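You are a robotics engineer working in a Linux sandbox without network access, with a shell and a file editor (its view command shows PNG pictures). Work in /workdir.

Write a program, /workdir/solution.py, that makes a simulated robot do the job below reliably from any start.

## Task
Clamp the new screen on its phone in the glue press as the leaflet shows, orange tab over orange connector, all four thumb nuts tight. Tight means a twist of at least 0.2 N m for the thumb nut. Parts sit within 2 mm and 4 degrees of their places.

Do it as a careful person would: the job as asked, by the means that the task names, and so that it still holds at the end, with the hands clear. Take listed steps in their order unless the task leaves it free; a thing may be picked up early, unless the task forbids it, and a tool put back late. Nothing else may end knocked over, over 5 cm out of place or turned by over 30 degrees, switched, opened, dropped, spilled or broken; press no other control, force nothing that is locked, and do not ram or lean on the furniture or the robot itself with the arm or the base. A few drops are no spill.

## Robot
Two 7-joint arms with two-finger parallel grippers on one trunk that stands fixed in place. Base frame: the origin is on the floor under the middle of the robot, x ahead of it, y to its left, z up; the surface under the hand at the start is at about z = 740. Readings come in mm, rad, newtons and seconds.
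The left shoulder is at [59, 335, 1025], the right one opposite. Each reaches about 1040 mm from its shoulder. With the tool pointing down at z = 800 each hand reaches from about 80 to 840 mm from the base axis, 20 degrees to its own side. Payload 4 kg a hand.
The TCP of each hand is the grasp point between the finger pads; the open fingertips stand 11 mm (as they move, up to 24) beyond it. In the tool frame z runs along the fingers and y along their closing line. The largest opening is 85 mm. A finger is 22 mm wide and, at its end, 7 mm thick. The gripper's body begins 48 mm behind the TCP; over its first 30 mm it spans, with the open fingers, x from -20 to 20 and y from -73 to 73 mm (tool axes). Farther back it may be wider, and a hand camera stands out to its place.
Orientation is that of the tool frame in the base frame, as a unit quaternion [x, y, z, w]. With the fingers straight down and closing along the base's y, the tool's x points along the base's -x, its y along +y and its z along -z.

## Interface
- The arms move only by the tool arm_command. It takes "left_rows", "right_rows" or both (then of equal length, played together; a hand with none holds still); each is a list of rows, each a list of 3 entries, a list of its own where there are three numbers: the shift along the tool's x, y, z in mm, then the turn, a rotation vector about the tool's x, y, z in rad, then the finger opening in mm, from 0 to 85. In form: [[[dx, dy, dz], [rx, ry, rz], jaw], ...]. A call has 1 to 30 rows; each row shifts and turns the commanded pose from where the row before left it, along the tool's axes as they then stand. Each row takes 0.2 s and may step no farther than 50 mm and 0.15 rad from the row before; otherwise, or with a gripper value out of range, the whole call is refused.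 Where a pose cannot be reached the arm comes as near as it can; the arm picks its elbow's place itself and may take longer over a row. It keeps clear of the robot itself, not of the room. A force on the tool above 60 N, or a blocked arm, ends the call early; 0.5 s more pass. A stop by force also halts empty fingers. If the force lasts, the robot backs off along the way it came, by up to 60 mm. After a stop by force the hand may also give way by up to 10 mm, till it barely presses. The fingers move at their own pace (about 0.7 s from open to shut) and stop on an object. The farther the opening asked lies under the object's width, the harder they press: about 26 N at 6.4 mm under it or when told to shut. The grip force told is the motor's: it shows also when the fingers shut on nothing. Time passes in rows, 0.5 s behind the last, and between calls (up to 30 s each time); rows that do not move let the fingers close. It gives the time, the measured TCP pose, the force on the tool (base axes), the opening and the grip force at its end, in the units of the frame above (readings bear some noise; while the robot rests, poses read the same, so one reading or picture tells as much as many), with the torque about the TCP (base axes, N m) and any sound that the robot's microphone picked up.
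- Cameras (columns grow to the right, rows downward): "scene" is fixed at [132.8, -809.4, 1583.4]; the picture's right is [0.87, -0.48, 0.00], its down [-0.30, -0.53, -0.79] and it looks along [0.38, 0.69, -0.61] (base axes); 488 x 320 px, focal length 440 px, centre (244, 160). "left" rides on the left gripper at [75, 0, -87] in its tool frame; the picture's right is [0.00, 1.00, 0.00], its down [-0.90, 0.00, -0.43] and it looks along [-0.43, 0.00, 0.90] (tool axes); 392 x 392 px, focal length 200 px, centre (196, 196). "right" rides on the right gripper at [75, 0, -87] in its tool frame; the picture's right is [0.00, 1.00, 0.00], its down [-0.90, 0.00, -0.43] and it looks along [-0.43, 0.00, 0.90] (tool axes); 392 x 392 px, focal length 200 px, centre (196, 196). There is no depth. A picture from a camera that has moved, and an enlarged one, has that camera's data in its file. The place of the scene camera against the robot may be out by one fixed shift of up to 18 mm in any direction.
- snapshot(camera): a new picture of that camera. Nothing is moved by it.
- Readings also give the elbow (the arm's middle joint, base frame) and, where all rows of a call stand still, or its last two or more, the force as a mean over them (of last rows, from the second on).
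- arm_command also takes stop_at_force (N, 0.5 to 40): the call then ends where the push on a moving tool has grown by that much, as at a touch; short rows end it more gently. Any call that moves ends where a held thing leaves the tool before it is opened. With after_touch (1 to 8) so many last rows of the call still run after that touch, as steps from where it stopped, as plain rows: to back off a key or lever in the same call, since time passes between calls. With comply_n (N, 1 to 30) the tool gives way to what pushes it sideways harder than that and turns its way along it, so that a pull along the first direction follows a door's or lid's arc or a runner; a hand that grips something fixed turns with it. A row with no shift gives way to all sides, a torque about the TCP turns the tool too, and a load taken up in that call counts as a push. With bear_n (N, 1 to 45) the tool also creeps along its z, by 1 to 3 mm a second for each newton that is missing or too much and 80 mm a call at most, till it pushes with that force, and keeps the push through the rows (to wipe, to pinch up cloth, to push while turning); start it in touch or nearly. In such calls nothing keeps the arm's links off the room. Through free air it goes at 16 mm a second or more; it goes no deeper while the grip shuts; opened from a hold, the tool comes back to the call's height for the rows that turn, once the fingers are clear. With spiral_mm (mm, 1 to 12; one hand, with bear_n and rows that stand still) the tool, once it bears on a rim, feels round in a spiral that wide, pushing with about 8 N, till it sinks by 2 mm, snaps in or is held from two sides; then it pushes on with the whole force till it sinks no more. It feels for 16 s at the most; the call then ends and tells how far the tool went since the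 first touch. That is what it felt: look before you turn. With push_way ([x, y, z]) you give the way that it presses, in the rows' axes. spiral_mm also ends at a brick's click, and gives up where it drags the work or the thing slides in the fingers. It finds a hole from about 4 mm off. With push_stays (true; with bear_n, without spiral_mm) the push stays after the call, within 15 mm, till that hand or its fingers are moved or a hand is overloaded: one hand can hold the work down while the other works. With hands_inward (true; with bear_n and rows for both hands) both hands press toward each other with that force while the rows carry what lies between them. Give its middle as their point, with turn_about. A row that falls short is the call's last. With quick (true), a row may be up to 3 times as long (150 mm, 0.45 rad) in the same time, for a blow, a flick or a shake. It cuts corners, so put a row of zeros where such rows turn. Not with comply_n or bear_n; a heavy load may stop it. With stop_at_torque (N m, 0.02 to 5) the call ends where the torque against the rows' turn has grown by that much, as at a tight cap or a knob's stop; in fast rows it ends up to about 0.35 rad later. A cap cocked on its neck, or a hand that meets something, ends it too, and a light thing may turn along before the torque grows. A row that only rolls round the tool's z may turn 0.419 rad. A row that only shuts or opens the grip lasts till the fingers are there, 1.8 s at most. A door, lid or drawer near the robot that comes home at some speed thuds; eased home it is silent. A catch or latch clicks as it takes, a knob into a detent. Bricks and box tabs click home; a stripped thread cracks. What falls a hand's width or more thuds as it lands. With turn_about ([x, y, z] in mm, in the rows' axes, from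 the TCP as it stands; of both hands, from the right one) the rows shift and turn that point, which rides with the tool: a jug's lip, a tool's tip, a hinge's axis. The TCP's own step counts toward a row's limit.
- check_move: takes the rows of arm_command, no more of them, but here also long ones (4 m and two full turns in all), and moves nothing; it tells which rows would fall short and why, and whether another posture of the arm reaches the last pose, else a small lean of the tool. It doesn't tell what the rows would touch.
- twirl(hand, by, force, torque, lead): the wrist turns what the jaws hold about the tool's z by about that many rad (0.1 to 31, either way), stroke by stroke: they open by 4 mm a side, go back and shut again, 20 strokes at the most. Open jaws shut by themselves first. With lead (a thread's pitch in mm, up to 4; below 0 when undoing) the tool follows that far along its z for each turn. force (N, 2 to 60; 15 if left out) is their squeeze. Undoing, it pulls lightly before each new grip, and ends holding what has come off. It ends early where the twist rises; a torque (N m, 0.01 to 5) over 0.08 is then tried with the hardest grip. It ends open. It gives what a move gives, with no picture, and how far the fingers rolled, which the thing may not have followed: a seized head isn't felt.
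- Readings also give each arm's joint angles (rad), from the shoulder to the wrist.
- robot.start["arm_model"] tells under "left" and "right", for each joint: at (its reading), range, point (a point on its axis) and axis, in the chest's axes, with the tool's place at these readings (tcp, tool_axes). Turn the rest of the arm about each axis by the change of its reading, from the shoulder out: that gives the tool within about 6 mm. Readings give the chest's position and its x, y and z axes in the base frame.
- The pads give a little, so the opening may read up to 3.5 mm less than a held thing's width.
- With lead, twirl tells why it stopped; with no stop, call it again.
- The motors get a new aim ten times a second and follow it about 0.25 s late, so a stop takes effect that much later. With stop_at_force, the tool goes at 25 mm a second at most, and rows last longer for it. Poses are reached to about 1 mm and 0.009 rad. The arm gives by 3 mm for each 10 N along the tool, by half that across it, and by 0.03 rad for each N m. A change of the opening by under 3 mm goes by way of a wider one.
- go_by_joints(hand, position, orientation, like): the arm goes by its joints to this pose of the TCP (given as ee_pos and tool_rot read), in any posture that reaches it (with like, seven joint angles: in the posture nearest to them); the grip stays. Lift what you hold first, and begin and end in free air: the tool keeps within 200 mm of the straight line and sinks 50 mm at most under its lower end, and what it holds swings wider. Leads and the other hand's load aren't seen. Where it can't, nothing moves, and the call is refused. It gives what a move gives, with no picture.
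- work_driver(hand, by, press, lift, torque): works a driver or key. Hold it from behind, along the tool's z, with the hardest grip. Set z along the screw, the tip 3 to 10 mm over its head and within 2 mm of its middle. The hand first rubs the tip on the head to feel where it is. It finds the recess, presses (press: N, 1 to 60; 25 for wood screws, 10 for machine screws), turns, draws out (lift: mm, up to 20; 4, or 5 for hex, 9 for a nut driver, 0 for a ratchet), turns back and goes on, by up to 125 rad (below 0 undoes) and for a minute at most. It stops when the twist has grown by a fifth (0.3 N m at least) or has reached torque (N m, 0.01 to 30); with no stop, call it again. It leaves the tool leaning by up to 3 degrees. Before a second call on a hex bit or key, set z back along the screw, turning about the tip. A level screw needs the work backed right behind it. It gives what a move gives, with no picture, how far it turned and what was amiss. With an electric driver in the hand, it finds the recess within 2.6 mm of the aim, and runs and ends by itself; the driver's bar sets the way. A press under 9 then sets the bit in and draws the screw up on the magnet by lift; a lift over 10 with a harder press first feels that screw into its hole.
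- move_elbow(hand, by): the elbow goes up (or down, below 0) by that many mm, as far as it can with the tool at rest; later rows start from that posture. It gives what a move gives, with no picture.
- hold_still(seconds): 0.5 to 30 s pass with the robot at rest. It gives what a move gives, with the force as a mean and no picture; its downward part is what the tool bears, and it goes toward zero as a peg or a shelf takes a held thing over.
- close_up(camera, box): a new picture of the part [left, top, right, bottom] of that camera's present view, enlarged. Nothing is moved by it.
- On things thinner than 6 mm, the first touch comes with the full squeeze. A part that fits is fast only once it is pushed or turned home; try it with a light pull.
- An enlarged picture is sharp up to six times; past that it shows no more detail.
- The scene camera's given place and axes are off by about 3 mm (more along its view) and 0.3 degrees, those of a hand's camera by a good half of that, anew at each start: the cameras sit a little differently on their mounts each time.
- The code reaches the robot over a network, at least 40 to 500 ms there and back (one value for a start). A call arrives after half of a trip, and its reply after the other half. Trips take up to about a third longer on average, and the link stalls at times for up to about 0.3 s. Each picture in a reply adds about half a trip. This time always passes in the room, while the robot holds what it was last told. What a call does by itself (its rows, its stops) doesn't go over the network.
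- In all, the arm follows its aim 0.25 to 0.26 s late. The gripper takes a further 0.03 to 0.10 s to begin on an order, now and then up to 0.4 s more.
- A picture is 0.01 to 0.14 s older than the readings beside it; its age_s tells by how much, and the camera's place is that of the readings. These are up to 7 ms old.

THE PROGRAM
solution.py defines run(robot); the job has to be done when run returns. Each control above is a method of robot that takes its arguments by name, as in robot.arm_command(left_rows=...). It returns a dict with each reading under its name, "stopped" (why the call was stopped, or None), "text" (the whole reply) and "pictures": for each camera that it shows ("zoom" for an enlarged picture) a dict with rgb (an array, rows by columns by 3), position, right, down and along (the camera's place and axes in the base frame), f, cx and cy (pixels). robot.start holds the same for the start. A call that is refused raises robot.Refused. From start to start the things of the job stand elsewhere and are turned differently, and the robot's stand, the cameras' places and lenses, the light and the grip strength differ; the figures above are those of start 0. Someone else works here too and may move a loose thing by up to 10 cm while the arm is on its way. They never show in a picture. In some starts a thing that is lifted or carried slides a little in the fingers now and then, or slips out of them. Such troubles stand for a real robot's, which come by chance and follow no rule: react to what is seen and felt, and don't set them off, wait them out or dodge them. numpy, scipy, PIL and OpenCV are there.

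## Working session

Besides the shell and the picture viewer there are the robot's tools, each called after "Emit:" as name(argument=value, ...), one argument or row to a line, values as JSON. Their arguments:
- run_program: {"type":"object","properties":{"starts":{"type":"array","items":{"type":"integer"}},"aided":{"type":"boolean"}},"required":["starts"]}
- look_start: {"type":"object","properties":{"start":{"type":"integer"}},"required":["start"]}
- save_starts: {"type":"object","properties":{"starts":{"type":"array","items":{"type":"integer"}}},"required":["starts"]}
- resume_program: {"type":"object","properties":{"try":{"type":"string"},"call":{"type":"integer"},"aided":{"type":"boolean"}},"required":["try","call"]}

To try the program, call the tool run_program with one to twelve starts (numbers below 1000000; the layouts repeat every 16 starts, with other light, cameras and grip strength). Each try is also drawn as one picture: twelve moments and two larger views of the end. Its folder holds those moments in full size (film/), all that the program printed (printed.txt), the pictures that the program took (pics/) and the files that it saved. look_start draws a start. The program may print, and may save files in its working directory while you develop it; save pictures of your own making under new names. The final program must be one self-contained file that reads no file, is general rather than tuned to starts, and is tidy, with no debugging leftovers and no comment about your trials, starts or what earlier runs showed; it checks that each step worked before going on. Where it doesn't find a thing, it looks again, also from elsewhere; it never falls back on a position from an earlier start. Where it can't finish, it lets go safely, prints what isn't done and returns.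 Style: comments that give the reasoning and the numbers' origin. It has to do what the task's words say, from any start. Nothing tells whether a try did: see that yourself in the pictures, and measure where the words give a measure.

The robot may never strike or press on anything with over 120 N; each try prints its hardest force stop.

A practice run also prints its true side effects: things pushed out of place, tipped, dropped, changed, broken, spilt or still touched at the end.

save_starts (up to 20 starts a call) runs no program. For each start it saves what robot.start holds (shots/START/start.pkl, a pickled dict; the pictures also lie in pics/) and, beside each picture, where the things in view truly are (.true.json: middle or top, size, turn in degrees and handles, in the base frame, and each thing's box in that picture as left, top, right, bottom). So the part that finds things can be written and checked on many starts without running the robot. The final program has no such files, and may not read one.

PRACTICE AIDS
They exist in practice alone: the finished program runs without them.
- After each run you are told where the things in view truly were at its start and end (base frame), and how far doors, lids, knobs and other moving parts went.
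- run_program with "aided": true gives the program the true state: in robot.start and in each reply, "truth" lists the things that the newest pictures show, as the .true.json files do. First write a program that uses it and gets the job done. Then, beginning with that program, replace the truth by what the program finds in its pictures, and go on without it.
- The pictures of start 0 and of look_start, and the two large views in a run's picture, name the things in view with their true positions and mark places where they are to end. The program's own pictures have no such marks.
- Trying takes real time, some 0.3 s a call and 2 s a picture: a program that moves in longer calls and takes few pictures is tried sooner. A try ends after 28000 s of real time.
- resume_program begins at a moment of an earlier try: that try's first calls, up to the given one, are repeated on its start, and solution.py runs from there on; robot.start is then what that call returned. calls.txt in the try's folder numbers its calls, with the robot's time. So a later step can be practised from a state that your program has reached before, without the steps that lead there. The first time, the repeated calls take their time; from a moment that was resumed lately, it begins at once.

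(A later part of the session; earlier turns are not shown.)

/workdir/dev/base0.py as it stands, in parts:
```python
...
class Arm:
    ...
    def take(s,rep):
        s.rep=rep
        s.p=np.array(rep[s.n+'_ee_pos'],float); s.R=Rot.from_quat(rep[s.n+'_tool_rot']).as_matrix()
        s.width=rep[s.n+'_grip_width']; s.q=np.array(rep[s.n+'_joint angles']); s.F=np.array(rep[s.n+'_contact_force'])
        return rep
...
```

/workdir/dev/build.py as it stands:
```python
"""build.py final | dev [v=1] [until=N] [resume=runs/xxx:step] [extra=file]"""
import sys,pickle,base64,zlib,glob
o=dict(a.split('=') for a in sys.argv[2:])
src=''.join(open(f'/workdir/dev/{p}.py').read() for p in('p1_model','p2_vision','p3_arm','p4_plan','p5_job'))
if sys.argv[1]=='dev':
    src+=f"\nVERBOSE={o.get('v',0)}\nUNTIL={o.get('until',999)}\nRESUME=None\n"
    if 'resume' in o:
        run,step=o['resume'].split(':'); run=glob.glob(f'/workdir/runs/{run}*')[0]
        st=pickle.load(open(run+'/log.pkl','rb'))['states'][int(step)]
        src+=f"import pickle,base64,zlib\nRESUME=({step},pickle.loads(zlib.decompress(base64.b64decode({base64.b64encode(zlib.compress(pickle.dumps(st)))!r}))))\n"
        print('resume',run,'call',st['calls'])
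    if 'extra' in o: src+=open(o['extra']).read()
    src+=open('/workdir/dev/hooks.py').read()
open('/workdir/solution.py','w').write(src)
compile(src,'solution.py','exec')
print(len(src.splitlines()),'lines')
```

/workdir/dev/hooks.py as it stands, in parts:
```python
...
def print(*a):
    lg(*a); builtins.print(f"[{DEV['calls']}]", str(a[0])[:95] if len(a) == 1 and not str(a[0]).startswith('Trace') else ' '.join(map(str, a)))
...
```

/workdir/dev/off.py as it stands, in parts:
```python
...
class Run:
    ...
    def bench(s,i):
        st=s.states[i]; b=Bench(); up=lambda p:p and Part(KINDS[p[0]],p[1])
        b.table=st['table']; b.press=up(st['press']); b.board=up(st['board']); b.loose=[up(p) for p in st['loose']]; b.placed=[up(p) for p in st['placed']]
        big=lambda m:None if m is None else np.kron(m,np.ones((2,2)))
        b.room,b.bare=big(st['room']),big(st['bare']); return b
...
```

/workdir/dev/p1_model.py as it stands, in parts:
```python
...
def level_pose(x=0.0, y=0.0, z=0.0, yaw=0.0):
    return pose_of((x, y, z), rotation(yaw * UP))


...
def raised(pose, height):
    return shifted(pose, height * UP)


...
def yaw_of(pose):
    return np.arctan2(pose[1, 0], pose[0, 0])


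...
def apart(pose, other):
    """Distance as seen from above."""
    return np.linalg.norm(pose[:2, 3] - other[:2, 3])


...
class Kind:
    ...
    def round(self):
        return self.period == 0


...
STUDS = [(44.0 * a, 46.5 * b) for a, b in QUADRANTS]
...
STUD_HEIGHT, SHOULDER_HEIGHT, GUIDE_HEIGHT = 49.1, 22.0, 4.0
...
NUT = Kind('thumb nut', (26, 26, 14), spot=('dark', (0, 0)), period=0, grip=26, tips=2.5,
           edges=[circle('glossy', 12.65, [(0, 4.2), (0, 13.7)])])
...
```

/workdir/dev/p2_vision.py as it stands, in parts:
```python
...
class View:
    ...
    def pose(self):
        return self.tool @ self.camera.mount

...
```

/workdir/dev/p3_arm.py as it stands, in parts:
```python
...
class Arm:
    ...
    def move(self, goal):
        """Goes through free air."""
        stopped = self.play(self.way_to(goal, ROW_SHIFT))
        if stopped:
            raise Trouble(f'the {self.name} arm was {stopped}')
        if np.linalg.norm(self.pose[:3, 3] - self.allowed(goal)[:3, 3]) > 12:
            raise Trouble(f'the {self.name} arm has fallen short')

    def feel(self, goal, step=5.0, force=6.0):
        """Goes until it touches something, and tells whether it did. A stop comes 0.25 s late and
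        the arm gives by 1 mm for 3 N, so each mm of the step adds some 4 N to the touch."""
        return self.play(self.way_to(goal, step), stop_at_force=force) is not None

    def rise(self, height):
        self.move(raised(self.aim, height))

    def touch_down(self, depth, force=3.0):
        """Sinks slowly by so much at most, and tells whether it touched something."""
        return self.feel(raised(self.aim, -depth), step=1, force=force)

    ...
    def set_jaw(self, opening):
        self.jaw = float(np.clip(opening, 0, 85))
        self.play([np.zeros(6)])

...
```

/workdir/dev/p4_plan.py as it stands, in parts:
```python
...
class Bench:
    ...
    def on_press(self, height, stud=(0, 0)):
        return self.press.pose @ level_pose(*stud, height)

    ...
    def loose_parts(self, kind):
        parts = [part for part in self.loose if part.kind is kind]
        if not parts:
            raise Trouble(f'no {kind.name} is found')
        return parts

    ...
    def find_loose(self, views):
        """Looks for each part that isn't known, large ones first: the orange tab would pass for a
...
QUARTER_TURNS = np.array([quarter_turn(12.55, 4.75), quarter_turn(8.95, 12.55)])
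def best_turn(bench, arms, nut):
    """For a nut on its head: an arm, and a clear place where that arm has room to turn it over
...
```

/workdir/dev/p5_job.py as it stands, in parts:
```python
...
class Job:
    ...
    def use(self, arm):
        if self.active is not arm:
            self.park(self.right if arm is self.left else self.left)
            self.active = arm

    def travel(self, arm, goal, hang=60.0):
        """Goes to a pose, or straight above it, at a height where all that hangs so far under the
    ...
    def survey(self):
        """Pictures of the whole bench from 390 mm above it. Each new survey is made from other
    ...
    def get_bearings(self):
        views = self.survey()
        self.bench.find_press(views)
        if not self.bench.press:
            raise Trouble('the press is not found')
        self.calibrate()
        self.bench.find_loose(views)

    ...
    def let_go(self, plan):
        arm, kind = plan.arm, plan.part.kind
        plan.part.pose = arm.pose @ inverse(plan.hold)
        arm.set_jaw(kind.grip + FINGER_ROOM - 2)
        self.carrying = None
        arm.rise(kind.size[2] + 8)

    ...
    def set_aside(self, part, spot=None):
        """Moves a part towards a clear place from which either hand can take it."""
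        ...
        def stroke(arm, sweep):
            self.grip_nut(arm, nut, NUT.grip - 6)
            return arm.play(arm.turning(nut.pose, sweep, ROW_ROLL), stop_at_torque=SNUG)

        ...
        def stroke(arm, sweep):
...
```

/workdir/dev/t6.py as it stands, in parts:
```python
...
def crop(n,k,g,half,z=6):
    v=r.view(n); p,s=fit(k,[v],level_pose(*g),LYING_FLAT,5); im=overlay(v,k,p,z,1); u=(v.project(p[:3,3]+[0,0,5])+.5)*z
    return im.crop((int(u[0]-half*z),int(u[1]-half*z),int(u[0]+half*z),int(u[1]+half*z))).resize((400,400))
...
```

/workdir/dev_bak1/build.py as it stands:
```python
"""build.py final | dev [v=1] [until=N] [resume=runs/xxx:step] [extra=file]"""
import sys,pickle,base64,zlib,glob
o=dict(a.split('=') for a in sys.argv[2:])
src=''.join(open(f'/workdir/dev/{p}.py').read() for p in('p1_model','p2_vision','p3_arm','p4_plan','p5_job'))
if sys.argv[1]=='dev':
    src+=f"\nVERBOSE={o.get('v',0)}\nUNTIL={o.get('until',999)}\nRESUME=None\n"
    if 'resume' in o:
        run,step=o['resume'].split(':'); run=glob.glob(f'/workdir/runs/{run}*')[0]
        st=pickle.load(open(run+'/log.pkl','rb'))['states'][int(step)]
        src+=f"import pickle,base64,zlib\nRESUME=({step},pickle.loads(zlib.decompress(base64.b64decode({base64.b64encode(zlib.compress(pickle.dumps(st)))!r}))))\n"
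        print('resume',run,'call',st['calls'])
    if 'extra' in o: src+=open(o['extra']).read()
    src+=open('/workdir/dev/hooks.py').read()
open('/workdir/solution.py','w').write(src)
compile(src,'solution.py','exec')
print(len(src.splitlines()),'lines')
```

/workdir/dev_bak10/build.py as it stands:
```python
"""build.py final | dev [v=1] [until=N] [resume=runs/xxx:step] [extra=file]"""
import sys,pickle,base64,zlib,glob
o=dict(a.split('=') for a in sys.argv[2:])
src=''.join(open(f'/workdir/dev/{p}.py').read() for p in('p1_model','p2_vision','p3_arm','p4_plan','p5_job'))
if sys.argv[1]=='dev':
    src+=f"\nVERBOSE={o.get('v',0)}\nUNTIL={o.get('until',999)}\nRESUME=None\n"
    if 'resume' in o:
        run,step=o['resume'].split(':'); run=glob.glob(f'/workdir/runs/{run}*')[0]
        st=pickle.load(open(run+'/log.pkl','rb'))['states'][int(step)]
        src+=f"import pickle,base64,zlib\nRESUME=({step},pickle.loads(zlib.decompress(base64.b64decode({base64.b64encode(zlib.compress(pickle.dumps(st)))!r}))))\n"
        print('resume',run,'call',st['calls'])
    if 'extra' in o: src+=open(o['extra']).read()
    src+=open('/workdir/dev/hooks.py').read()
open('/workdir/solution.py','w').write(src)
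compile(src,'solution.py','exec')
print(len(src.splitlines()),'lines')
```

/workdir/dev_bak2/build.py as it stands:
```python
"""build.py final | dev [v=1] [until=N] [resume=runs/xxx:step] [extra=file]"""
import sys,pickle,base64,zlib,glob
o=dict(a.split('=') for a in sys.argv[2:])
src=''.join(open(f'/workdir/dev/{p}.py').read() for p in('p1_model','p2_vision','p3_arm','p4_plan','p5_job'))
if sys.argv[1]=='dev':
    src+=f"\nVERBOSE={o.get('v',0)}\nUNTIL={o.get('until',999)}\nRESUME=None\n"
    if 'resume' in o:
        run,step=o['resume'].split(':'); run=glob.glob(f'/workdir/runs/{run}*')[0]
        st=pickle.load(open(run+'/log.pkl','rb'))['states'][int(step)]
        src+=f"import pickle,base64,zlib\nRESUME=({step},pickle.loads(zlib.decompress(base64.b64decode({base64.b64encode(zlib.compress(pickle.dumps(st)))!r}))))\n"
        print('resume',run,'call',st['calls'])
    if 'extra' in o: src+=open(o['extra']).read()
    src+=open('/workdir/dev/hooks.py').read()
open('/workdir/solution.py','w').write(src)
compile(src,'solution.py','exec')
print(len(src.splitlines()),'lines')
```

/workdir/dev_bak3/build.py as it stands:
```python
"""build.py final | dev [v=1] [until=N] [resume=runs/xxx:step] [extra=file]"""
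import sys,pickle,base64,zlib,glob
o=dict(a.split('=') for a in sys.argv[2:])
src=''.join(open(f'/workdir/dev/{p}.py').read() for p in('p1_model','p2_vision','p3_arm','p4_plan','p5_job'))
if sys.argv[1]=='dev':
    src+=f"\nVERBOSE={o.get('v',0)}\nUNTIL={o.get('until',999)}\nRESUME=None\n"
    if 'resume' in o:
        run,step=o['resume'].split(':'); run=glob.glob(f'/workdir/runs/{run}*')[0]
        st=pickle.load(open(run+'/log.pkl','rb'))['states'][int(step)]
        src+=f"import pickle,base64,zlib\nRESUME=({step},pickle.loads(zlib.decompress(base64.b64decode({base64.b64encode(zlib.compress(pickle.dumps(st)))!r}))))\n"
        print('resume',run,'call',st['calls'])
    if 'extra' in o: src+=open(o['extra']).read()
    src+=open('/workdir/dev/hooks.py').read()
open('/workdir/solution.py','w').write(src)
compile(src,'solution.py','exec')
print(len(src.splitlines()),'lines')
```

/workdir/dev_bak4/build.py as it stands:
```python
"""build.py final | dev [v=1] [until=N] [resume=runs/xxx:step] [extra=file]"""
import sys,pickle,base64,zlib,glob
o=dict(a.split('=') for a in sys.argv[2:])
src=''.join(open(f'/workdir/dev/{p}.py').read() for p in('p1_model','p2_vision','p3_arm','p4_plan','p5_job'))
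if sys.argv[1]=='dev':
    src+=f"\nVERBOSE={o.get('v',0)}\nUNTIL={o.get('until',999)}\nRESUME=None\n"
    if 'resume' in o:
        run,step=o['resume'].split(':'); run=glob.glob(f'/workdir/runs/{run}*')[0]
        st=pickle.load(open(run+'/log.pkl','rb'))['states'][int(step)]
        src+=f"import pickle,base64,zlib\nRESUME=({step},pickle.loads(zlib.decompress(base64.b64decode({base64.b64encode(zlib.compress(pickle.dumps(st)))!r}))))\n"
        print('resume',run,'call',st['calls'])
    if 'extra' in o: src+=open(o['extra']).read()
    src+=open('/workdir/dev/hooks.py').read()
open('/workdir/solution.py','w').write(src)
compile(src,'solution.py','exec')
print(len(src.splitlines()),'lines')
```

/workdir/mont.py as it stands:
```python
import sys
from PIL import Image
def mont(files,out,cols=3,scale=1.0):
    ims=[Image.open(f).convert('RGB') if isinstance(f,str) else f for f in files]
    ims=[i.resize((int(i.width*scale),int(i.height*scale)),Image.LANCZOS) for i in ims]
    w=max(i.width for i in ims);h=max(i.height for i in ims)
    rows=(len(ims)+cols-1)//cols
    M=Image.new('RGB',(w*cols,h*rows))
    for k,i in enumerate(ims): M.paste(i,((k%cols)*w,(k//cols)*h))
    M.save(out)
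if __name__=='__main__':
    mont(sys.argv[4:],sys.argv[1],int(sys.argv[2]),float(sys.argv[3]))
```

Emit:
run_program(
  starts=[146,147,148,149,150,151,152,153,154,155,156,157],
)

```text
start 146: the program ran to its end; ended at 1146 s after 678 calls; force stops 0; side effects: none; picture: runs/033_start146/film.png
truly, at the start (base frame, mm): phone mould middle [538.0, 186.0, 745.0], turned 161.0 degrees; open phone middle [653.0, 344.0, 757.0], turned -99.0 degrees; replacement screen middle [564.0, 357.0, 754.0], turned -99.0 degrees; pressure pad middle [497.0, 66.0, 744.0], turned 77.0 degrees; press plate middle [737.0, -134.0, 756.0], turned -61.0 degrees; rubber buffer middle [787.0, 72.0, 745.0], turned 71.0 degrees; rubber buffer middle [503.0, -152.0, 745.0], turned 96.0 degrees; rubber buffer middle [588.0, -72.0, 745.0], turned 147.0 degrees; rubber buffer middle [599.0, -205.0, 745.0], turned 146.0 degrees; thumb nut middle [770.0, 117.0, 747.0], turned 91.0 degrees; thumb nut middle [607.0, 0.0, 747.0], turned 136.0 degrees; thumb nut middle [503.0, -102.0, 747.0], turned 35.0 degrees; thumb nut middle [608.0, -131.0, 747.0], turned -92.0 degrees; screen parts board middle [653.0, 344.0, 746.0], turned -99.0 degrees
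truly, at the end (base frame, mm): phone mould middle [675.0, 100.0, 757.0], turned 90.0 degrees; open phone middle [675.0, 100.0, 762.0], turned -90.0 degrees; replacement screen middle [676.0, 100.0, 766.0], turned -90.0 degrees; pressure pad middle [676.0, 100.0, 772.0], turned 90.0 degrees; press plate middle [676.0, 101.0, 793.0], turned -90.0 degrees; rubber buffer middle [722.0, 144.0, 790.0], turned 176.0 degrees; thumb nut middle [628.0, 56.0, 802.0], turned 167.0 degrees; thumb nut middle [722.0, 144.0, 802.0], turned 164.0 degrees; thumb nut middle [628.0, 144.0, 802.0], turned 126.0 degrees; thumb nut middle [722.0, 56.0, 802.0], turned -22.0 degrees; screen parts board middle [653.0, 344.0, 746.0], turned -99.0 degrees; loan phone middle [728.0, -425.0, 814.0], turned -90.0 degrees
The screen is clamped on its phone, with all four thumb nuts tight.

start 147: the program ran to its end; ended at 1236 s after 768 calls; force stops 0; side effects: none; picture: runs/033_start147/film.png
truly, at the start (base frame, mm): phone mould middle [698.0, 438.0, 750.0], turned -176.0 degrees; open phone middle [557.0, 364.0, 757.0], turned -95.0 degrees; replacement screen middle [467.0, 372.0, 754.0], turned -95.0 degrees; pressure pad middle [493.0, 178.0, 744.0], turned -132.0 degrees; press plate middle [723.0, -199.0, 756.0], turned -69.0 degrees; rubber buffer middle [531.0, -52.0, 745.0], turned -17.0 degrees; rubber buffer middle [697.0, 190.0, 745.0], turned -103.0 degrees; rubber buffer middle [437.0, -216.0, 745.0], turned 77.0 degrees; rubber buffer middle [614.0, -39.0, 745.0], turned -69.0 degrees; thumb nut middle [733.0, 77.0, 747.0], turned -4.0 degrees; thumb nut middle [701.0, -22.0, 747.0], turned -49.0 degrees; thumb nut middle [584.0, -121.0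, 747.0], turned -145.0 degrees; thumb nut middle [538.0, -176.0, 747.0], turned -47.0 degrees; screen parts board middle [557.0, 364.0, 746.0], turned -95.0 degrees; loan phone middle [678.0, -425.0, 814.0], turned -90.0 degrees; loan phone middle [726.0, -425.0, 814.0], turned -90.0 degrees
truly, at the end (base frame, mm): phone mould middle [625.0, 100.0, 757.0], turned 90.0 degrees; open phone middle [625.0, 100.0, 762.0], turned -90.0 degrees; replacement screen middle [625.0, 101.0, 766.0], turned -90.0 degrees; pressure pad middle [625.0, 100.0, 772.0], turned -90.0 degrees; press plate middle [626.0, 101.0, 793.0], turned -90.0 degrees; rubber buffer middle [577.0, 144.0, 790.0], turned 28.0 degrees; rubber buffer middle [671.0, 144.0, 790.0], turned 6.0 degrees; thumb nut middle [578.0, 56.0, 802.0], turned -118.0 degrees; thumb nut middle [578.0, 144.0, 802.0], turned 172.0 degrees; thumb nut middle [672.0, 144.0, 802.0], turned -37.0 degrees; thumb nut middle [672.0, 56.0, 802.0], turned 54.0 degrees; screen parts board middle [557.0, 364.0, 746.0], turned -95.0 degrees; loan phone middle [678.0, -425.0, 814.0], turned -90.0 degrees; loan phone middle [726.0, -425.0, 814.0], turned -90.0 degrees; charging adapter middle [690.0, -580.0, 752.0], turned -90.0 degrees
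put the buffers on the studs: the rubber buffer has been moved
The screen is clamped on its phone, with all four thumb nuts tight.

start 148: the program ran to its end; ended at 1233 s after 679 calls; force stops 0; side effects: none; picture: runs/033_start148/film.png
truly, at the start (base frame, mm): phone mould middle [678.0, 367.0, 750.0], turned -105.0 degrees; open phone middle [595.0, 254.0, 757.0], turned -75.0 degrees; replacement screen middle [508.0, 230.0, 754.0], turned -75.0 degrees; pressure pad middle [448.0, -70.0, 744.0], turned 92.0 degrees; press plate middle [617.0, -174.0, 756.0], turned -89.0 degrees; rubber buffer middle [449.0, -216.0, 745.0], turned -180.0 degrees; rubber buffer middle [723.0, -179.0, 745.0], turned 147.0 degrees; rubber buffer middle [477.0, 30.0, 745.0], turned 31.0 degrees; rubber buffer middle [704.0, 38.0, 745.0], turned -74.0 degrees; thumb nut middle [728.0, 83.0, 747.0], turned -121.0 degrees; thumb nut middle [469.0, -281.0, 747.0], turned -111.0 degrees; thumb nut middle [512.0, -26.0, 747.0], turned -167.0 degrees; thumb nut middle [522.0, -288.0, 747.0], turned -157.0 degrees; screen parts board middle [595.0, 254.0, 746.0], turned -75.0 degrees; loan phone middle [678.0, -475.0, 814.0], turned -90.0 degrees; loan phone middle [726.0, -475.0, 814.0], turned -90.0 degrees
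truly, at the end (base frame, mm): phone mould middle [625.0, 50.0, 757.0], turned -90.0 degrees; open phone middle [625.0, 50.0, 762.0], turned -90.0 degrees; replacement screen middle [625.0, 50.0, 766.0], turned -90.0 degrees; pressure pad middle [625.0, 51.0, 772.0], turned 90.0 degrees; press plate middle [625.0, 49.0, 793.0], turned -90.0 degrees; rubber buffer middle [672.0, 5.0, 790.0], turned 179.0 degrees; rubber buffer middle [672.0, 93.0, 790.0], turned 46.0 degrees; rubber buffer middle [578.0, 6.0, 790.0], turned -103.0 degrees; thumb nut middle [578.0, 94.0, 802.0], turned 114.0 degrees; thumb nut middle [672.0, 6.0, 802.0], turned -60.0 degrees; thumb nut middle [672.0, 94.0, 802.0], turned -69.0 degrees; thumb nut middle [578.0, 6.0, 802.0], turned -98.0 degrees; screen parts board middle [595.0, 254.0, 746.0], turned -75.0 degrees; loan phone middle [678.0, -475.0, 814.0], turned -90.0 degrees; loan phone middle [726.0, -475.0, 814.0], turned -90.0 degrees; charging adapter middle [690.0, -630.0, 752.0], turned -90.0 degrees
The screen is clamped on its phone, with all four thumb nuts tight.

start 149: the program ran to its end; ended at 1805 s after 1149 calls; force stops 0; side effects: none; picture: runs/033_start149/film.png
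truly, at the start (base frame, mm): phone mould middle [770.0, 280.0, 751.0], turned -114.0 degrees; open phone middle [668.0, 286.0, 757.0], turned -79.0 degrees; replacement screen middle [580.0, 268.0, 754.0], turned -79.0 degrees; pressure pad middle [600.0, -16.0, 744.0], turned 69.0 degrees; press plate middle [668.0, -163.0, 756.0], turned -94.0 degrees; rubber buffer middle [811.0, 60.0, 745.0], turned -70.0 degrees; rubber buffer middle [574.0, -212.0, 745.0], turned -81.0 degrees; rubber buffer middle [608.0, 125.0, 745.0], turned -24.0 degrees; rubber buffer middle [527.0, -193.0, 745.0], turned -35.0 degrees; thumb nut middle [775.0, -211.0, 747.0], turned -156.0 degrees; thumb nut middle [554.0, -110.0, 747.0], turned -58.0 degrees; thumb nut middle [560.0, -256.0, 747.0], turned 23.0 degrees; thumb nut middle [672.0, -299.0, 747.0], turned 100.0 degrees; screen parts board middle [668.0, 286.0, 746.0], turned -79.0 degrees; loan phone middle [778.0, -475.0, 814.0], turned -90.0 degrees
truly, at the end (base frame, mm): phone mould middle [725.0, 50.0, 757.0], turned -90.0 degrees; open phone middle [726.0, 50.0, 762.0], turned -90.0 degrees; replacement screen middle [725.0, 50.0, 766.0], turned -90.0 degrees; pressure pad middle [726.0, 50.0, 772.0], turned 90.0 degrees; press plate middle [725.0, 50.0, 793.0], turned -90.0 degrees; rubber buffer middle [677.0, 6.0, 790.0], turned -125.0 degrees; rubber buffer middle [771.0, 6.0, 790.0], turned -53.0 degrees; rubber buffer middle [771.0, 93.0, 790.0], turned -32.0 degrees; rubber buffer middle [678.0, 94.0, 790.0], turned -6.0 degrees; thumb nut middle [678.0, 6.0, 802.0], turned 31.0 degrees; thumb nut middle [772.0, 94.0, 802.0], turned 80.0 degrees; thumb nut middle [678.0, 94.0, 802.0], turned 123.0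 degrees; thumb nut middle [772.0, 6.0, 802.0], turned 149.0 degrees; screen parts board middle [668.0, 286.0, 746.0], turned -79.0 degrees
put the buffers on the studs: the rubber buffer has been moved
The screen is clamped on its phone, with all four thumb nuts tight.

start 150: the program ran to its end; ended at 1169 s after 667 calls; force stops 0; side effects: none; picture: runs/033_start150/film.png
truly, at the start (base frame, mm): phone mould middle [706.0, 247.0, 751.0], turned 110.0 degrees; open phone middle [605.0, 304.0, 757.0], turned -96.0 degrees; replacement screen middle [515.0, 313.0, 754.0], turned -96.0 degrees; pressure pad middle [463.0, 108.0, 744.0], turned 112.0 degrees; press plate middle [645.0, -181.0, 756.0], turned -59.0 degrees; rubber buffer middle [622.0, 152.0, 745.0], turned 132.0 degrees; rubber buffer middle [492.0, -157.0, 745.0], turned -47.0 degrees; rubber buffer middle [760.0, -110.0, 745.0], turned -156.0 degrees; rubber buffer middle [449.0, -292.0, 745.0], turned 151.0 degrees; thumb nut middle [753.0, -10.0, 747.0], turned 162.0 degrees; thumb nut middle [753.0, 56.0, 747.0], turned 124.0 degrees; thumb nut middle [475.0, -29.0, 747.0], turned -96.0 degrees; thumb nut middle [527.0, -245.0, 747.0], turned 25.0 degrees; screen parts board middle [605.0, 304.0, 746.0], turned -96.0 degrees
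truly, at the end (base frame, mm): phone mould middle [625.0, 50.0, 757.0], turned 90.0 degrees; open phone middle [625.0, 49.0, 762.0], turned -90.0 degrees; replacement screen middle [626.0, 49.0, 766.0], turned -90.0 degrees; pressure pad middle [625.0, 49.0, 772.0], turned 91.0 degrees; press plate middle [626.0, 50.0, 793.0], turned -90.0 degrees; rubber buffer middle [672.0, 94.0, 790.0], turned -159.0 degrees; rubber buffer middle [579.0, 6.0, 790.0], turned -92.0 degrees; thumb nut middle [672.0, 94.0, 802.0], turned 11.0 degrees; screen parts board middle [605.0, 304.0, 746.0], turned -96.0 degrees; loan phone middle [678.0, -475.0, 814.0], turned -90.0 degrees; loan phone middle [726.0, -475.0, 814.0], turned -90.0 degrees
The screen is clamped on its phone, with all four thumb nuts tight.

start 151: the program ran to its end; ended at 1192 s after 633 calls; force stops 0; side effects: none; picture: runs/033_start151/film.png
truly, at the start (base frame, mm): phone mould middle [739.0, 438.0, 750.0], turned -105.0 degrees; open phone middle [653.0, 348.0, 757.0], turned -94.0 degrees; replacement screen middle [563.0, 355.0, 754.0], turned -94.0 degrees; pressure pad middle [574.0, 181.0, 744.0], turned -86.0 degrees; press plate middle [779.0, -98.0, 756.0], turned 7.0 degrees; rubber buffer middle [740.0, 215.0, 745.0], turned 140.0 degrees; rubber buffer middle [672.0, -129.0, 745.0], turned -100.0 degrees; rubber buffer middle [622.0, -222.0, 745.0], turned -167.0 degrees; rubber buffer middle [581.0, -31.0, 745.0], turned 112.0 degrees; thumb nut middle [526.0, -167.0, 747.0], turned 87.0 degrees; thumb nut middle [757.0, 38.0, 747.0], turned 104.0 degrees; thumb nut middle [531.0, 25.0, 747.0], turned 179.0 degrees; thumb nut middle [757.0, -264.0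, 747.0], turned 17.0 degrees; screen parts board middle [653.0, 348.0, 746.0], turned -94.0 degrees
truly, at the end (base frame, mm): phone mould middle [675.0, 100.0, 757.0], turned -90.0 degrees; open phone middle [675.0, 100.0, 762.0], turned -90.0 degrees; replacement screen middle [675.0, 100.0, 766.0], turned -90.0 degrees; pressure pad middle [675.0, 100.0, 772.0], turned -90.0 degrees; press plate middle [675.0, 100.0, 793.0], turned 90.0 degrees; rubber buffer middle [722.0, 144.0, 790.0], turned -171.0 degrees; rubber buffer middle [628.0, 143.0, 790.0], turned -88.0 degrees; rubber buffer middle [721.0, 56.0, 790.0], turned 122.0 degrees; thumb nut middle [722.0, 56.0, 802.0], turned -158.0 degrees; thumb nut middle [628.0, 56.0, 802.0], turned -168.0 degrees; thumb nut middle [722.0, 144.0, 802.0], turned -85.0 degrees; thumb nut middle [628.0, 144.0, 802.0], turned 128.0 degrees; screen parts board middle [653.0, 348.0, 746.0], turned -94.0 degrees
The screen is clamped on its phone, with all four thumb nuts tight.

start 152: the program ran to its end; ended at 1400 s after 905 calls; force stops 0; side effects: none; picture: runs/033_start152/film.png
truly, at the start (base frame, mm): phone mould middle [727.0, 323.0, 749.0], turned -14.0 degrees; open phone middle [552.0, 275.0, 757.0], turned -91.0 degrees; replacement screen middle [462.0, 276.0, 754.0], turned -91.0 degrees; pressure pad middle [532.0, -97.0, 744.0], turned -23.0 degrees; press plate middle [686.0, -182.0, 756.0], turned 96.0 degrees; rubber buffer middle [549.0, 77.0, 745.0], turned -99.0 degrees; rubber buffer middle [722.0, -35.0, 745.0], turned -161.0 degrees; rubber buffer middle [453.0, 41.0, 745.0], turned 132.0 degrees; rubber buffer middle [600.0, -288.0, 745.0], turned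 -109.0 degrees; thumb nut middle [478.0, -241.0, 747.0], turned -42.0 degrees; thumb nut middle [499.0, -174.0, 747.0], turned -104.0 degrees; thumb nut middle [653.0, -51.0, 747.0], turned -62.0 degrees; thumb nut middle [508.0, 24.0, 747.0], turned -41.0 degrees; screen parts board middle [552.0, 275.0, 746.0], turned -91.0 degrees
truly, at the end (base frame, mm): phone mould middle [625.0, 50.0, 757.0], turned -90.0 degrees; open phone middle [625.0, 50.0, 762.0], turned -90.0 degrees; replacement screen middle [625.0, 49.0, 766.0], turned -90.0 degrees; pressure pad middle [625.0, 49.0, 772.0], turned -91.0 degrees; press plate middle [626.0, 50.0, 793.0], turned 90.0 degrees; rubber buffer middle [672.0, 93.0, 790.0], turned -125.0 degrees; rubber buffer middle [578.0, 6.0, 790.0], turned 100.0 degrees; rubber buffer middle [578.0, 94.0, 790.0], turned 88.0 degrees; rubber buffer middle [671.0, 6.0, 790.0], turned -51.0 degrees; thumb nut middle [672.0, 6.0, 802.0], turned 74.0 degrees; thumb nut middle [578.0, 94.0, 802.0], turned -5.0 degrees; thumb nut middle [578.0, 6.0, 802.0], turned 170.0 degrees; thumb nut middle [672.0, 94.0, 802.0], turned 51.0 degrees; screen parts board middle [552.0, 275.0, 746.0], turned -91.0 degrees
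check the nuts: a thumb nut is not tight
The screen is clamped on its phone, with all four thumb nuts tight.

start 153: the program ran to its end; ended at 1385 s after 782 calls; force stops 0; side effects: none; picture: runs/033_start153/film.png
truly, at the start (base frame, mm): phone mould middle [754.0, 262.0, 751.0], turned 73.0 degrees; open phone middle [640.0, 260.0, 757.0], turned -111.0 degrees; replacement screen middle [556.0, 292.0, 754.0], turned -111.0 degrees; pressure pad middle [511.0, 30.0, 744.0], turned -50.0 degrees; press plate middle [741.0, -158.0, 756.0], turned -95.0 degrees; rubber buffer middle [543.0, -145.0, 745.0], turned -6.0 degrees; rubber buffer middle [546.0, -186.0, 745.0], turned 102.0 degrees; rubber buffer middle [496.0, -116.0, 745.0], turned 38.0 degrees; rubber buffer middle [535.0, -96.0, 745.0], turned -76.0 degrees; thumb nut middle [761.0, -49.0, 747.0], turned 29.0 degrees; thumb nut middle [669.0, -266.0, 747.0], turned 16.0 degrees; thumb nut middle [609.0, -213.0, 747.0], turned 135.0 degrees; thumb nut middle [634.0, -130.0, 747.0], turned -113.0 degrees; loan phone middle [728.0, -475.0, 814.0], turned -90.0 degrees; screen parts board middle [640.0, 260.0, 746.0], turned -111.0 degrees; loan phone middle [776.0, -475.0, 814.0], turned -90.0 degrees
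truly, at the end (base frame, mm): phone mould middle [675.0, 50.0, 757.0], turned 90.0 degrees; open phone middle [675.0, 50.0, 762.0], turned -90.0 degrees; replacement screen middle [675.0, 49.0, 766.0], turned -90.0 degrees; pressure pad middle [675.0, 50.0, 772.0], turned -90.0 degrees; press plate middle [675.0, 49.0, 793.0], turned -90.0 degrees; rubber buffer middle [722.0, 6.0, 790.0], turned -103.0 degrees; rubber buffer middle [627.0, 94.0, 790.0], turned 33.0 degrees; rubber buffer middle [629.0, 6.0, 790.0], turned 41.0 degrees; rubber buffer middle [722.0, 93.0, 790.0], turned -151.0 degrees; thumb nut middle [722.0, 6.0, 802.0], turned 176.0 degrees; thumb nut middle [628.0, 6.0, 802.0], turned 90.0 degrees; thumb nut middle [628.0, 94.0, 802.0], turned -163.0 degrees; thumb nut middle [722.0, 94.0, 802.0], turned 8.0 degrees; screen parts board middle [640.0, 260.0, 746.0], turned -111.0 degrees; loan phone middle [728.0, -475.0, 814.0], turned -90.0 degrees
put the buffers on the studs: the rubber buffer has been moved
The screen is clamped on its phone, with all four thumb nuts tight.

start 154: the program ran to its end; ended at 1286 s after 821 calls; force stops 0; side effects: none; picture: runs/033_start154/film.png
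truly, at the start (base frame, mm): phone mould middle [737.0, 321.0, 751.0], turned 179.0 degrees; open phone middle [631.0, 283.0, 757.0], turned -91.0 degrees; replacement screen middle [541.0, 284.0, 754.0], turned -91.0 degrees; pressure pad middle [522.0, 108.0, 744.0], turned 77.0 degrees; press plate middle [695.0, -197.0, 756.0], turned 76.0 degrees; rubber buffer middle [557.0, -103.0, 745.0], turned 115.0 degrees; rubber buffer middle [584.0, -144.0, 745.0], turned 131.0 degrees; rubber buffer middle [439.0, -262.0, 745.0], turned 127.0 degrees; rubber buffer middle [429.0, -221.0, 745.0], turned -146.0 degrees; thumb nut middle [531.0, -242.0, 747.0], turned -13.0 degrees; thumb nut middle [494.0, -42.0, 747.0], turned -86.0 degrees; thumb nut middle [582.0, -284.0, 747.0], turned 73.0 degrees; thumb nut middle [684.0, -71.0, 747.0], turned 13.0 degrees; screen parts board middle [631.0, 283.0, 746.0], turned -91.0 degrees
truly, at the end (base frame, mm): phone mould middle [625.0, 50.0, 757.0], turned 90.0 degrees; open phone middle [625.0, 50.0, 762.0], turned -90.0 degrees; replacement screen middle [624.0, 50.0, 766.0], turned -90.0 degrees; pressure pad middle [625.0, 50.0, 772.0], turned -90.0 degrees; press plate middle [625.0, 50.0, 793.0], turned 90.0 degrees; rubber buffer middle [672.0, 94.0, 790.0], turned 126.0 degrees; rubber buffer middle [577.0, 94.0, 790.0], turned 152.0 degrees; thumb nut middle [578.0, 94.0, 802.0], turned -175.0 degrees; thumb nut middle [672.0, 94.0, 802.0], turned 0.0 degrees; thumb nut middle [672.0, 6.0, 802.0], turned 163.0 degrees; thumb nut middle [578.0, 6.0, 802.0], turned -155.0 degrees; screen parts board middle [631.0, 283.0, 746.0], turned -91.0 degrees; loan phone middle [678.0, -475.0, 814.0], turned -90.0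 degrees; loan phone middle [726.0, -475.0, 814.0], turned -90.0 degrees
The screen is clamped on its phone, with all four thumb nuts tight.

start 155: the program ran to its end; ended at 1155 s after 696 calls; force stops 0; side effects: none; picture: runs/033_start155/film.png
truly, at the start (base frame, mm): phone mould middle [689.0, 293.0, 751.0], turned 84.0 degrees; open phone middle [581.0, 307.0, 757.0], turned -82.0 degrees; replacement screen middle [492.0, 295.0, 754.0], turned -82.0 degrees; pressure pad middle [487.0, -15.0, 744.0], turned -37.0 degrees; press plate middle [667.0, -181.0, 756.0], turned -96.0 degrees; rubber buffer middle [506.0, -295.0, 745.0], turned -6.0 degrees; rubber buffer middle [550.0, 143.0, 745.0], turned -99.0 degrees; rubber buffer middle [741.0, 1.0, 745.0], turned 16.0 degrees; rubber buffer middle [458.0, -203.0, 745.0], turned 164.0 degrees; thumb nut middle [434.0, 155.0, 747.0], turned 176.0 degrees; thumb nut middle [725.0, -295.0, 747.0], turned -147.0 degrees; thumb nut middle [536.0, -236.0, 747.0], turned -136.0 degrees; thumb nut middle [560.0, -167.0, 747.0], turned 2.0 degrees; screen parts board middle [581.0, 307.0, 746.0], turned -82.0 degrees
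truly, at the end (base frame, mm): phone mould middle [625.0, 50.0, 757.0], turned 90.0 degrees; open phone middle [625.0, 50.0, 762.0], turned -90.0 degrees; replacement screen middle [626.0, 50.0, 766.0], turned -90.0 degrees; pressure pad middle [625.0, 50.0, 772.0], turned -90.0 degrees; press plate middle [625.0, 50.0, 793.0], turned -90.0 degrees; rubber buffer middle [673.0, 94.0, 790.0], turned -90.0 degrees; rubber buffer middle [673.0, 6.0, 790.0], turned -127.0 degrees; thumb nut middle [672.0, 94.0, 802.0], turned -111.0 degrees; thumb nut middle [672.0, 6.0, 802.0], turned -36.0 degrees; thumb nut middle [578.0, 94.0, 802.0], turned 16.0 degrees; thumb nut middle [578.0, 6.0, 802.0], turned 128.0 degrees; screen parts board middle [581.0, 307.0, 746.0], turned -82.0 degrees; loan phone middle [678.0, -475.0, 814.0], turned -90.0 degrees; loan phone middle [726.0, -475.0, 814.0], turned -90.0 degrees
The screen is clamped on its phone, with all four thumb nuts tight.

start 156: the program ran to its end; ended at 1328 s after 728 calls; force stops 0; side effects: none; picture: runs/033_start156/film.png
truly, at the start (base frame, mm): phone mould middle [722.0, 374.0, 751.0], turned -138.0 degrees; open phone middle [626.0, 305.0, 757.0], turned -70.0 degrees; replacement screen middle [542.0, 273.0, 754.0], turned -70.0 degrees; pressure pad middle [745.0, -72.0, 744.0], turned 95.0 degrees; press plate middle [801.0, -253.0, 756.0], turned -11.0 degrees; rubber buffer middle [491.0, -75.0, 745.0], turned 0.0 degrees; rubber buffer middle [558.0, -72.0, 745.0], turned 58.0 degrees; rubber buffer middle [508.0, 28.0, 745.0], turned -29.0 degrees; rubber buffer middle [673.0, -90.0, 745.0], turned 47.0 degrees; thumb nut middle [590.0, -188.0, 747.0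], turned -69.0 degrees; thumb nut middle [583.0, 50.0, 747.0], turned -111.0 degrees; thumb nut middle [771.0, 33.0, 747.0], turned -104.0 degrees; thumb nut middle [532.0, -120.0, 747.0], turned 98.0 degrees; screen parts board middle [626.0, 305.0, 746.0], turned -70.0 degrees; loan phone middle [728.0, -425.0, 814.0], turned -90.0 degrees; loan phone middle [776.0, -425.0, 814.0], turned -90.0 degrees
truly, at the end (base frame, mm): phone mould middle [675.0, 100.0, 757.0], turned -90.0 degrees; open phone middle [675.0, 100.0, 762.0], turned -90.0 degrees; replacement screen middle [675.0, 100.0, 766.0], turned -90.0 degrees; pressure pad middle [676.0, 100.0, 772.0], turned 90.0 degrees; press plate middle [676.0, 101.0, 793.0], turned -90.0 degrees; rubber buffer middle [628.0, 57.0, 790.0], turned 34.0 degrees; rubber buffer middle [722.0, 145.0, 790.0], turned 95.0 degrees; rubber buffer middle [721.0, 56.0, 790.0], turned -43.0 degrees; rubber buffer middle [628.0, 144.0, 790.0], turned 55.0 degrees; thumb nut middle [628.0, 144.0, 802.0], turned 72.0 degrees; thumb nut middle [722.0, 144.0, 802.0], turned -16.0 degrees; thumb nut middle [722.0, 56.0, 802.0], turned -157.0 degrees; screen parts board middle [626.0, 305.0, 746.0], turned -70.0 degrees; loan phone middle [728.0, -425.0, 814.0], turned -90.0 degrees
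put the phone into the mould: the left arm was stopped in row 1 (left hand): the held thing left the tool; the commanded pose is now the measured one
The screen is clamped on its phone, with all four thumb nuts tight.

start 157: the program ran to its end; ended at 1161 s after 703 calls; force stops 0; side effects: none; picture: runs/033_start157/film.png
truly, at the start (base frame, mm): phone mould middle [619.0, 405.0, 750.0], turned -46.0 degrees; open phone middle [504.0, 316.0, 757.0], turned -93.0 degrees; replacement screen middle [414.0, 320.0, 754.0], turned -93.0 degrees; pressure pad middle [387.0, -54.0, 744.0], turned -137.0 degrees; press plate middle [590.0, -137.0, 756.0], turned 76.0 degrees; rubber buffer middle [344.0, 58.0, 745.0], turned -68.0 degrees; rubber buffer middle [534.0, -268.0, 745.0], turned 19.0 degrees; rubber buffer middle [481.0, -92.0, 745.0], turned -34.0 degrees; rubber buffer middle [443.0, -304.0, 745.0], turned -164.0 degrees; thumb nut middle [353.0, -224.0, 747.0], turned 105.0 degrees; thumb nut middle [390.0, -273.0, 747.0], turned 81.0 degrees; thumb nut middle [476.0, -241.0, 747.0], turned 37.0 degrees; thumb nut middle [417.0, -196.0, 747.0], turned -116.0 degrees; loan phone middle [578.0, -475.0, 814.0], turned -90.0 degrees; loan phone middle [626.0, -475.0, 814.0], turned -90.0 degrees; loan phone middle [674.0, -475.0, 814.0], turned -90.0 degrees
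truly, at the end (base frame, mm): phone mould middle [525.0, 50.0, 757.0], turned -90.0 degrees; open phone middle [525.0, 50.0, 762.0], turned -90.0 degrees; replacement screen middle [526.0, 50.0, 766.0], turned -90.0 degrees; pressure pad middle [526.0, 50.0, 772.0], turned -90.0 degrees; press plate middle [526.0, 51.0, 793.0], turned 90.0 degrees; rubber buffer middle [479.0, 94.0, 790.0], turned -23.0 degrees; rubber buffer middle [572.0, 6.0, 790.0], turned 53.0 degrees; rubber buffer middle [479.0, 6.0, 790.0], turned -29.0 degrees; rubber buffer middle [571.0, 94.0, 790.0], turned -75.0 degrees; thumb nut middle [478.0, 94.0, 802.0], turned -57.0 degrees; thumb nut middle [572.0, 94.0, 802.0], turned -175.0 degrees; thumb nut middle [572.0, 6.0, 802.0], turned -90.0 degrees; thumb nut middle [478.0, 6.0, 802.0], turned 105.0 degrees; screen parts board middle [504.0, 316.0, 746.0], turned -93.0 degrees; loan phone middle [578.0, -475.0, 814.0], turned -90.0 degrees; loan phone middle [626.0, -475.0, 814.0], turned -90.0 degrees
The screen is clamped on its phone, with all four thumb nuts tight.
```

```bash
cd /workdir; python3 - <<'E'
import glob,sys
from PIL import Image
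from mont import mont
ims=[]
for s in (150,156,152):
    fs=sorted(glob.glob(f'runs/033_start{s}/pics/*_zoom.png'),key=lambda f:int(f.split('/')[-1].split('_')[0]))[-4:]
    ims+=[Image.open(f).convert('RGB').resize((220,220)) for f in fs]
    f=sorted(glob.glob(f'runs/033_start{s}/film/*'))
    print(f[-3:])
    im=Image.open(f'runs/033_start{s}/film.png'); w,h=im.size
    ims.append(im.convert('RGB').crop((w//2,int(h*.62),w,h)).resize((440,220)).crop((110,0,330,220)))
mont(ims,'pics/m1.png',5,1)
E
tail -n 260 runs/033_start152/calls.txt | cut -c1-110 | awk 'NR%12==0'
```

```text
['runs/033_start150/film/09_863s.png', 'runs/033_start150/film/10_1012s.png', 'runs/033_start150/film/11_1169s.png']
['runs/033_start156/film/09_1021s.png', 'runs/033_start156/film/10_1193s.png', 'runs/033_start156/film/11_1328s.png']
['runs/033_start152/film/09_1039s.png', 'runs/033_start152/film/10_1215s.png', 'runs/033_start152/film/11_1400s.png']
657 1144.2 s arm_command
669 1154.4 s arm_command
681 1167.5 s arm_command
693 1180.8 s arm_command
705 1195.9 s arm_command
717 1205.8 s arm_command
729 1217.0 s arm_command
741 1227.1 s arm_command
753 1238.8 s arm_command
765 1248.9 s arm_command
777 1269.8 s arm_command
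789 1285.4 s arm_command
801 1295.7 s arm_command
813 1305.8 s arm_command
825 1317.7 s arm_command
837 1327.7 s arm_command
849 1341.3 s arm_command
861 1351.7 s arm_command
873 1366.9 s arm_command
885 1377.1 s arm_command
897 1390.7 s arm_command
```

View /workdir/pics/m1.png

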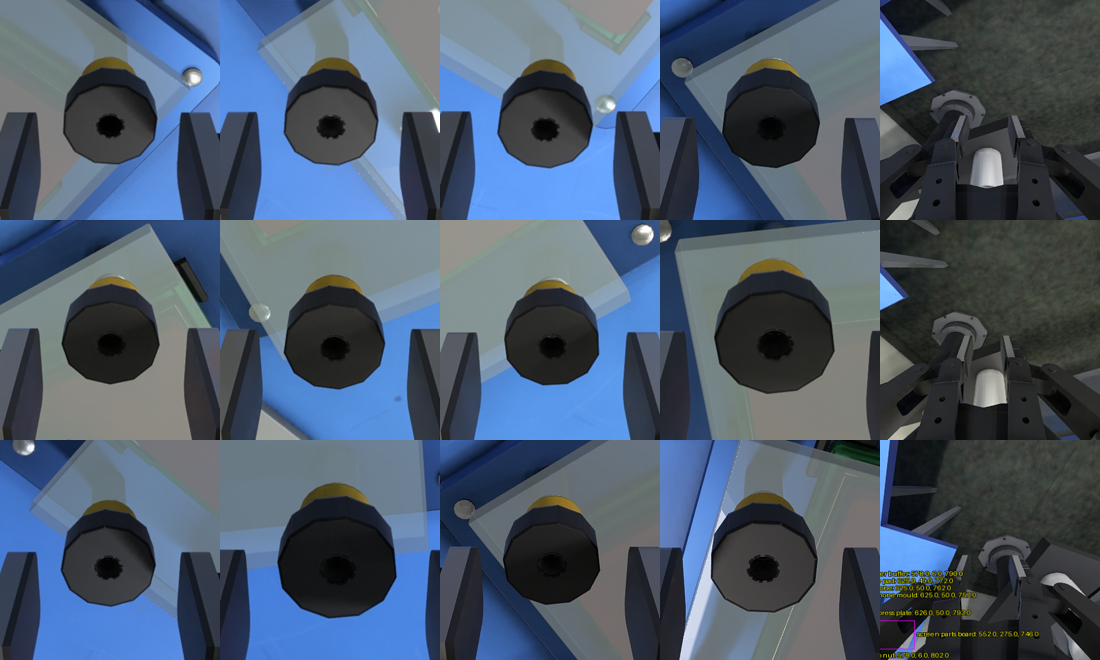

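```bash
cd /workdir; cat > dev/x11.py <<'E'

# ---- experiment: one nut is laid on its head or side, and has to be righted
def look_again(self):
    self.bench.loose = [p for p in self.bench.loose if p.true_kind is not NUT]
    self.bench.find_loose(self.survey())
    print('  seen', [(p.kind.name, p.pose[:2, 3].round().tolist()) for p in self.bench.loose if p.true_kind is NUT])
Job.look_again = look_again
def the_nut(job): return [p for p in job.bench.loose if p.true_kind is NUT][0]
def lay(job, count):
    nut = the_nut(job)
    arm, place = best_turn(job.bench, job.arms, nut)
    job.set_aside(nut, place)
    turns = level_pose(*nut.pose[:2, 3], job.bench.table, yaw_of(place)) @ QUARTER_TURNS
    job.use(arm); arm.jaw = 36.0
    job.travel(arm, turns[1, 1])
    for last, first in turns[::-1][:count]:
        arm.move(raised(first, 30)); a = arm.feel(first, step=3, force=4)
        if a: arm.rise(1.3)
        arm.set_jaw(17); w = arm.width; arm.rise(30); arm.move(raised(last, 30)); w2 = arm.width
        b = arm.feel(raised(last, 3)) or arm.touch_down(6)
        print(f'  lay {arm.name} {a} {w} {w2} {b} dz {arm.pose[2,3]-last[2,3]:.1f}')
        arm.set_jaw(36); arm.rise(30)
    job.look_again()
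def right(job):
    job.take(NUT, job.bench.on_press(STUD_HEIGHT, STUDS[0]))
    print(f'  took {job.carrying.part.kind.name} {job.carrying.part.pose[:2, 3].round()}')
    plan = job.carrying; job.let_go(plan)
_turn_over = Job.turn_over
def turn_over(self, nut):
    print('  turn_over'); return _turn_over(self, nut)
Job.turn_over = turn_over
_push = Job.push
def push(self, part, stroke):
    print(f'  push {part.kind.name} yaw {np.degrees(yaw_of(part.pose)):.0f} {stroke and stroke[2][:2].round()}')
    return _push(self, part, stroke)
Job.push = push
def xsteps(self):
    def first():
        self.get_bearings()
        for p in sorted(self.bench.loose_parts(NUT), key=lambda p: apart(p.pose, level_pose(520, -50)))[1:]: self.bench.place(p)
    yield 'look', first
    for count in (2, 1, 2):
        yield 'lay', lambda c=count: lay(self, c)
        yield 'right', lambda: right(self)
Job.steps = xsteps
_attempt = Job.attempt
def attempt(self, name, step):
    n = [0]
    def counted():
        n[0] += 1
        if n[0] > 3: raise KeyError('given up')
        return step()
    return _attempt(self, name, counted)
Job.attempt = attempt
E
python3 dev/build.py dev v=1 extra=dev/x11.py
```

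```text
2371 lines
```

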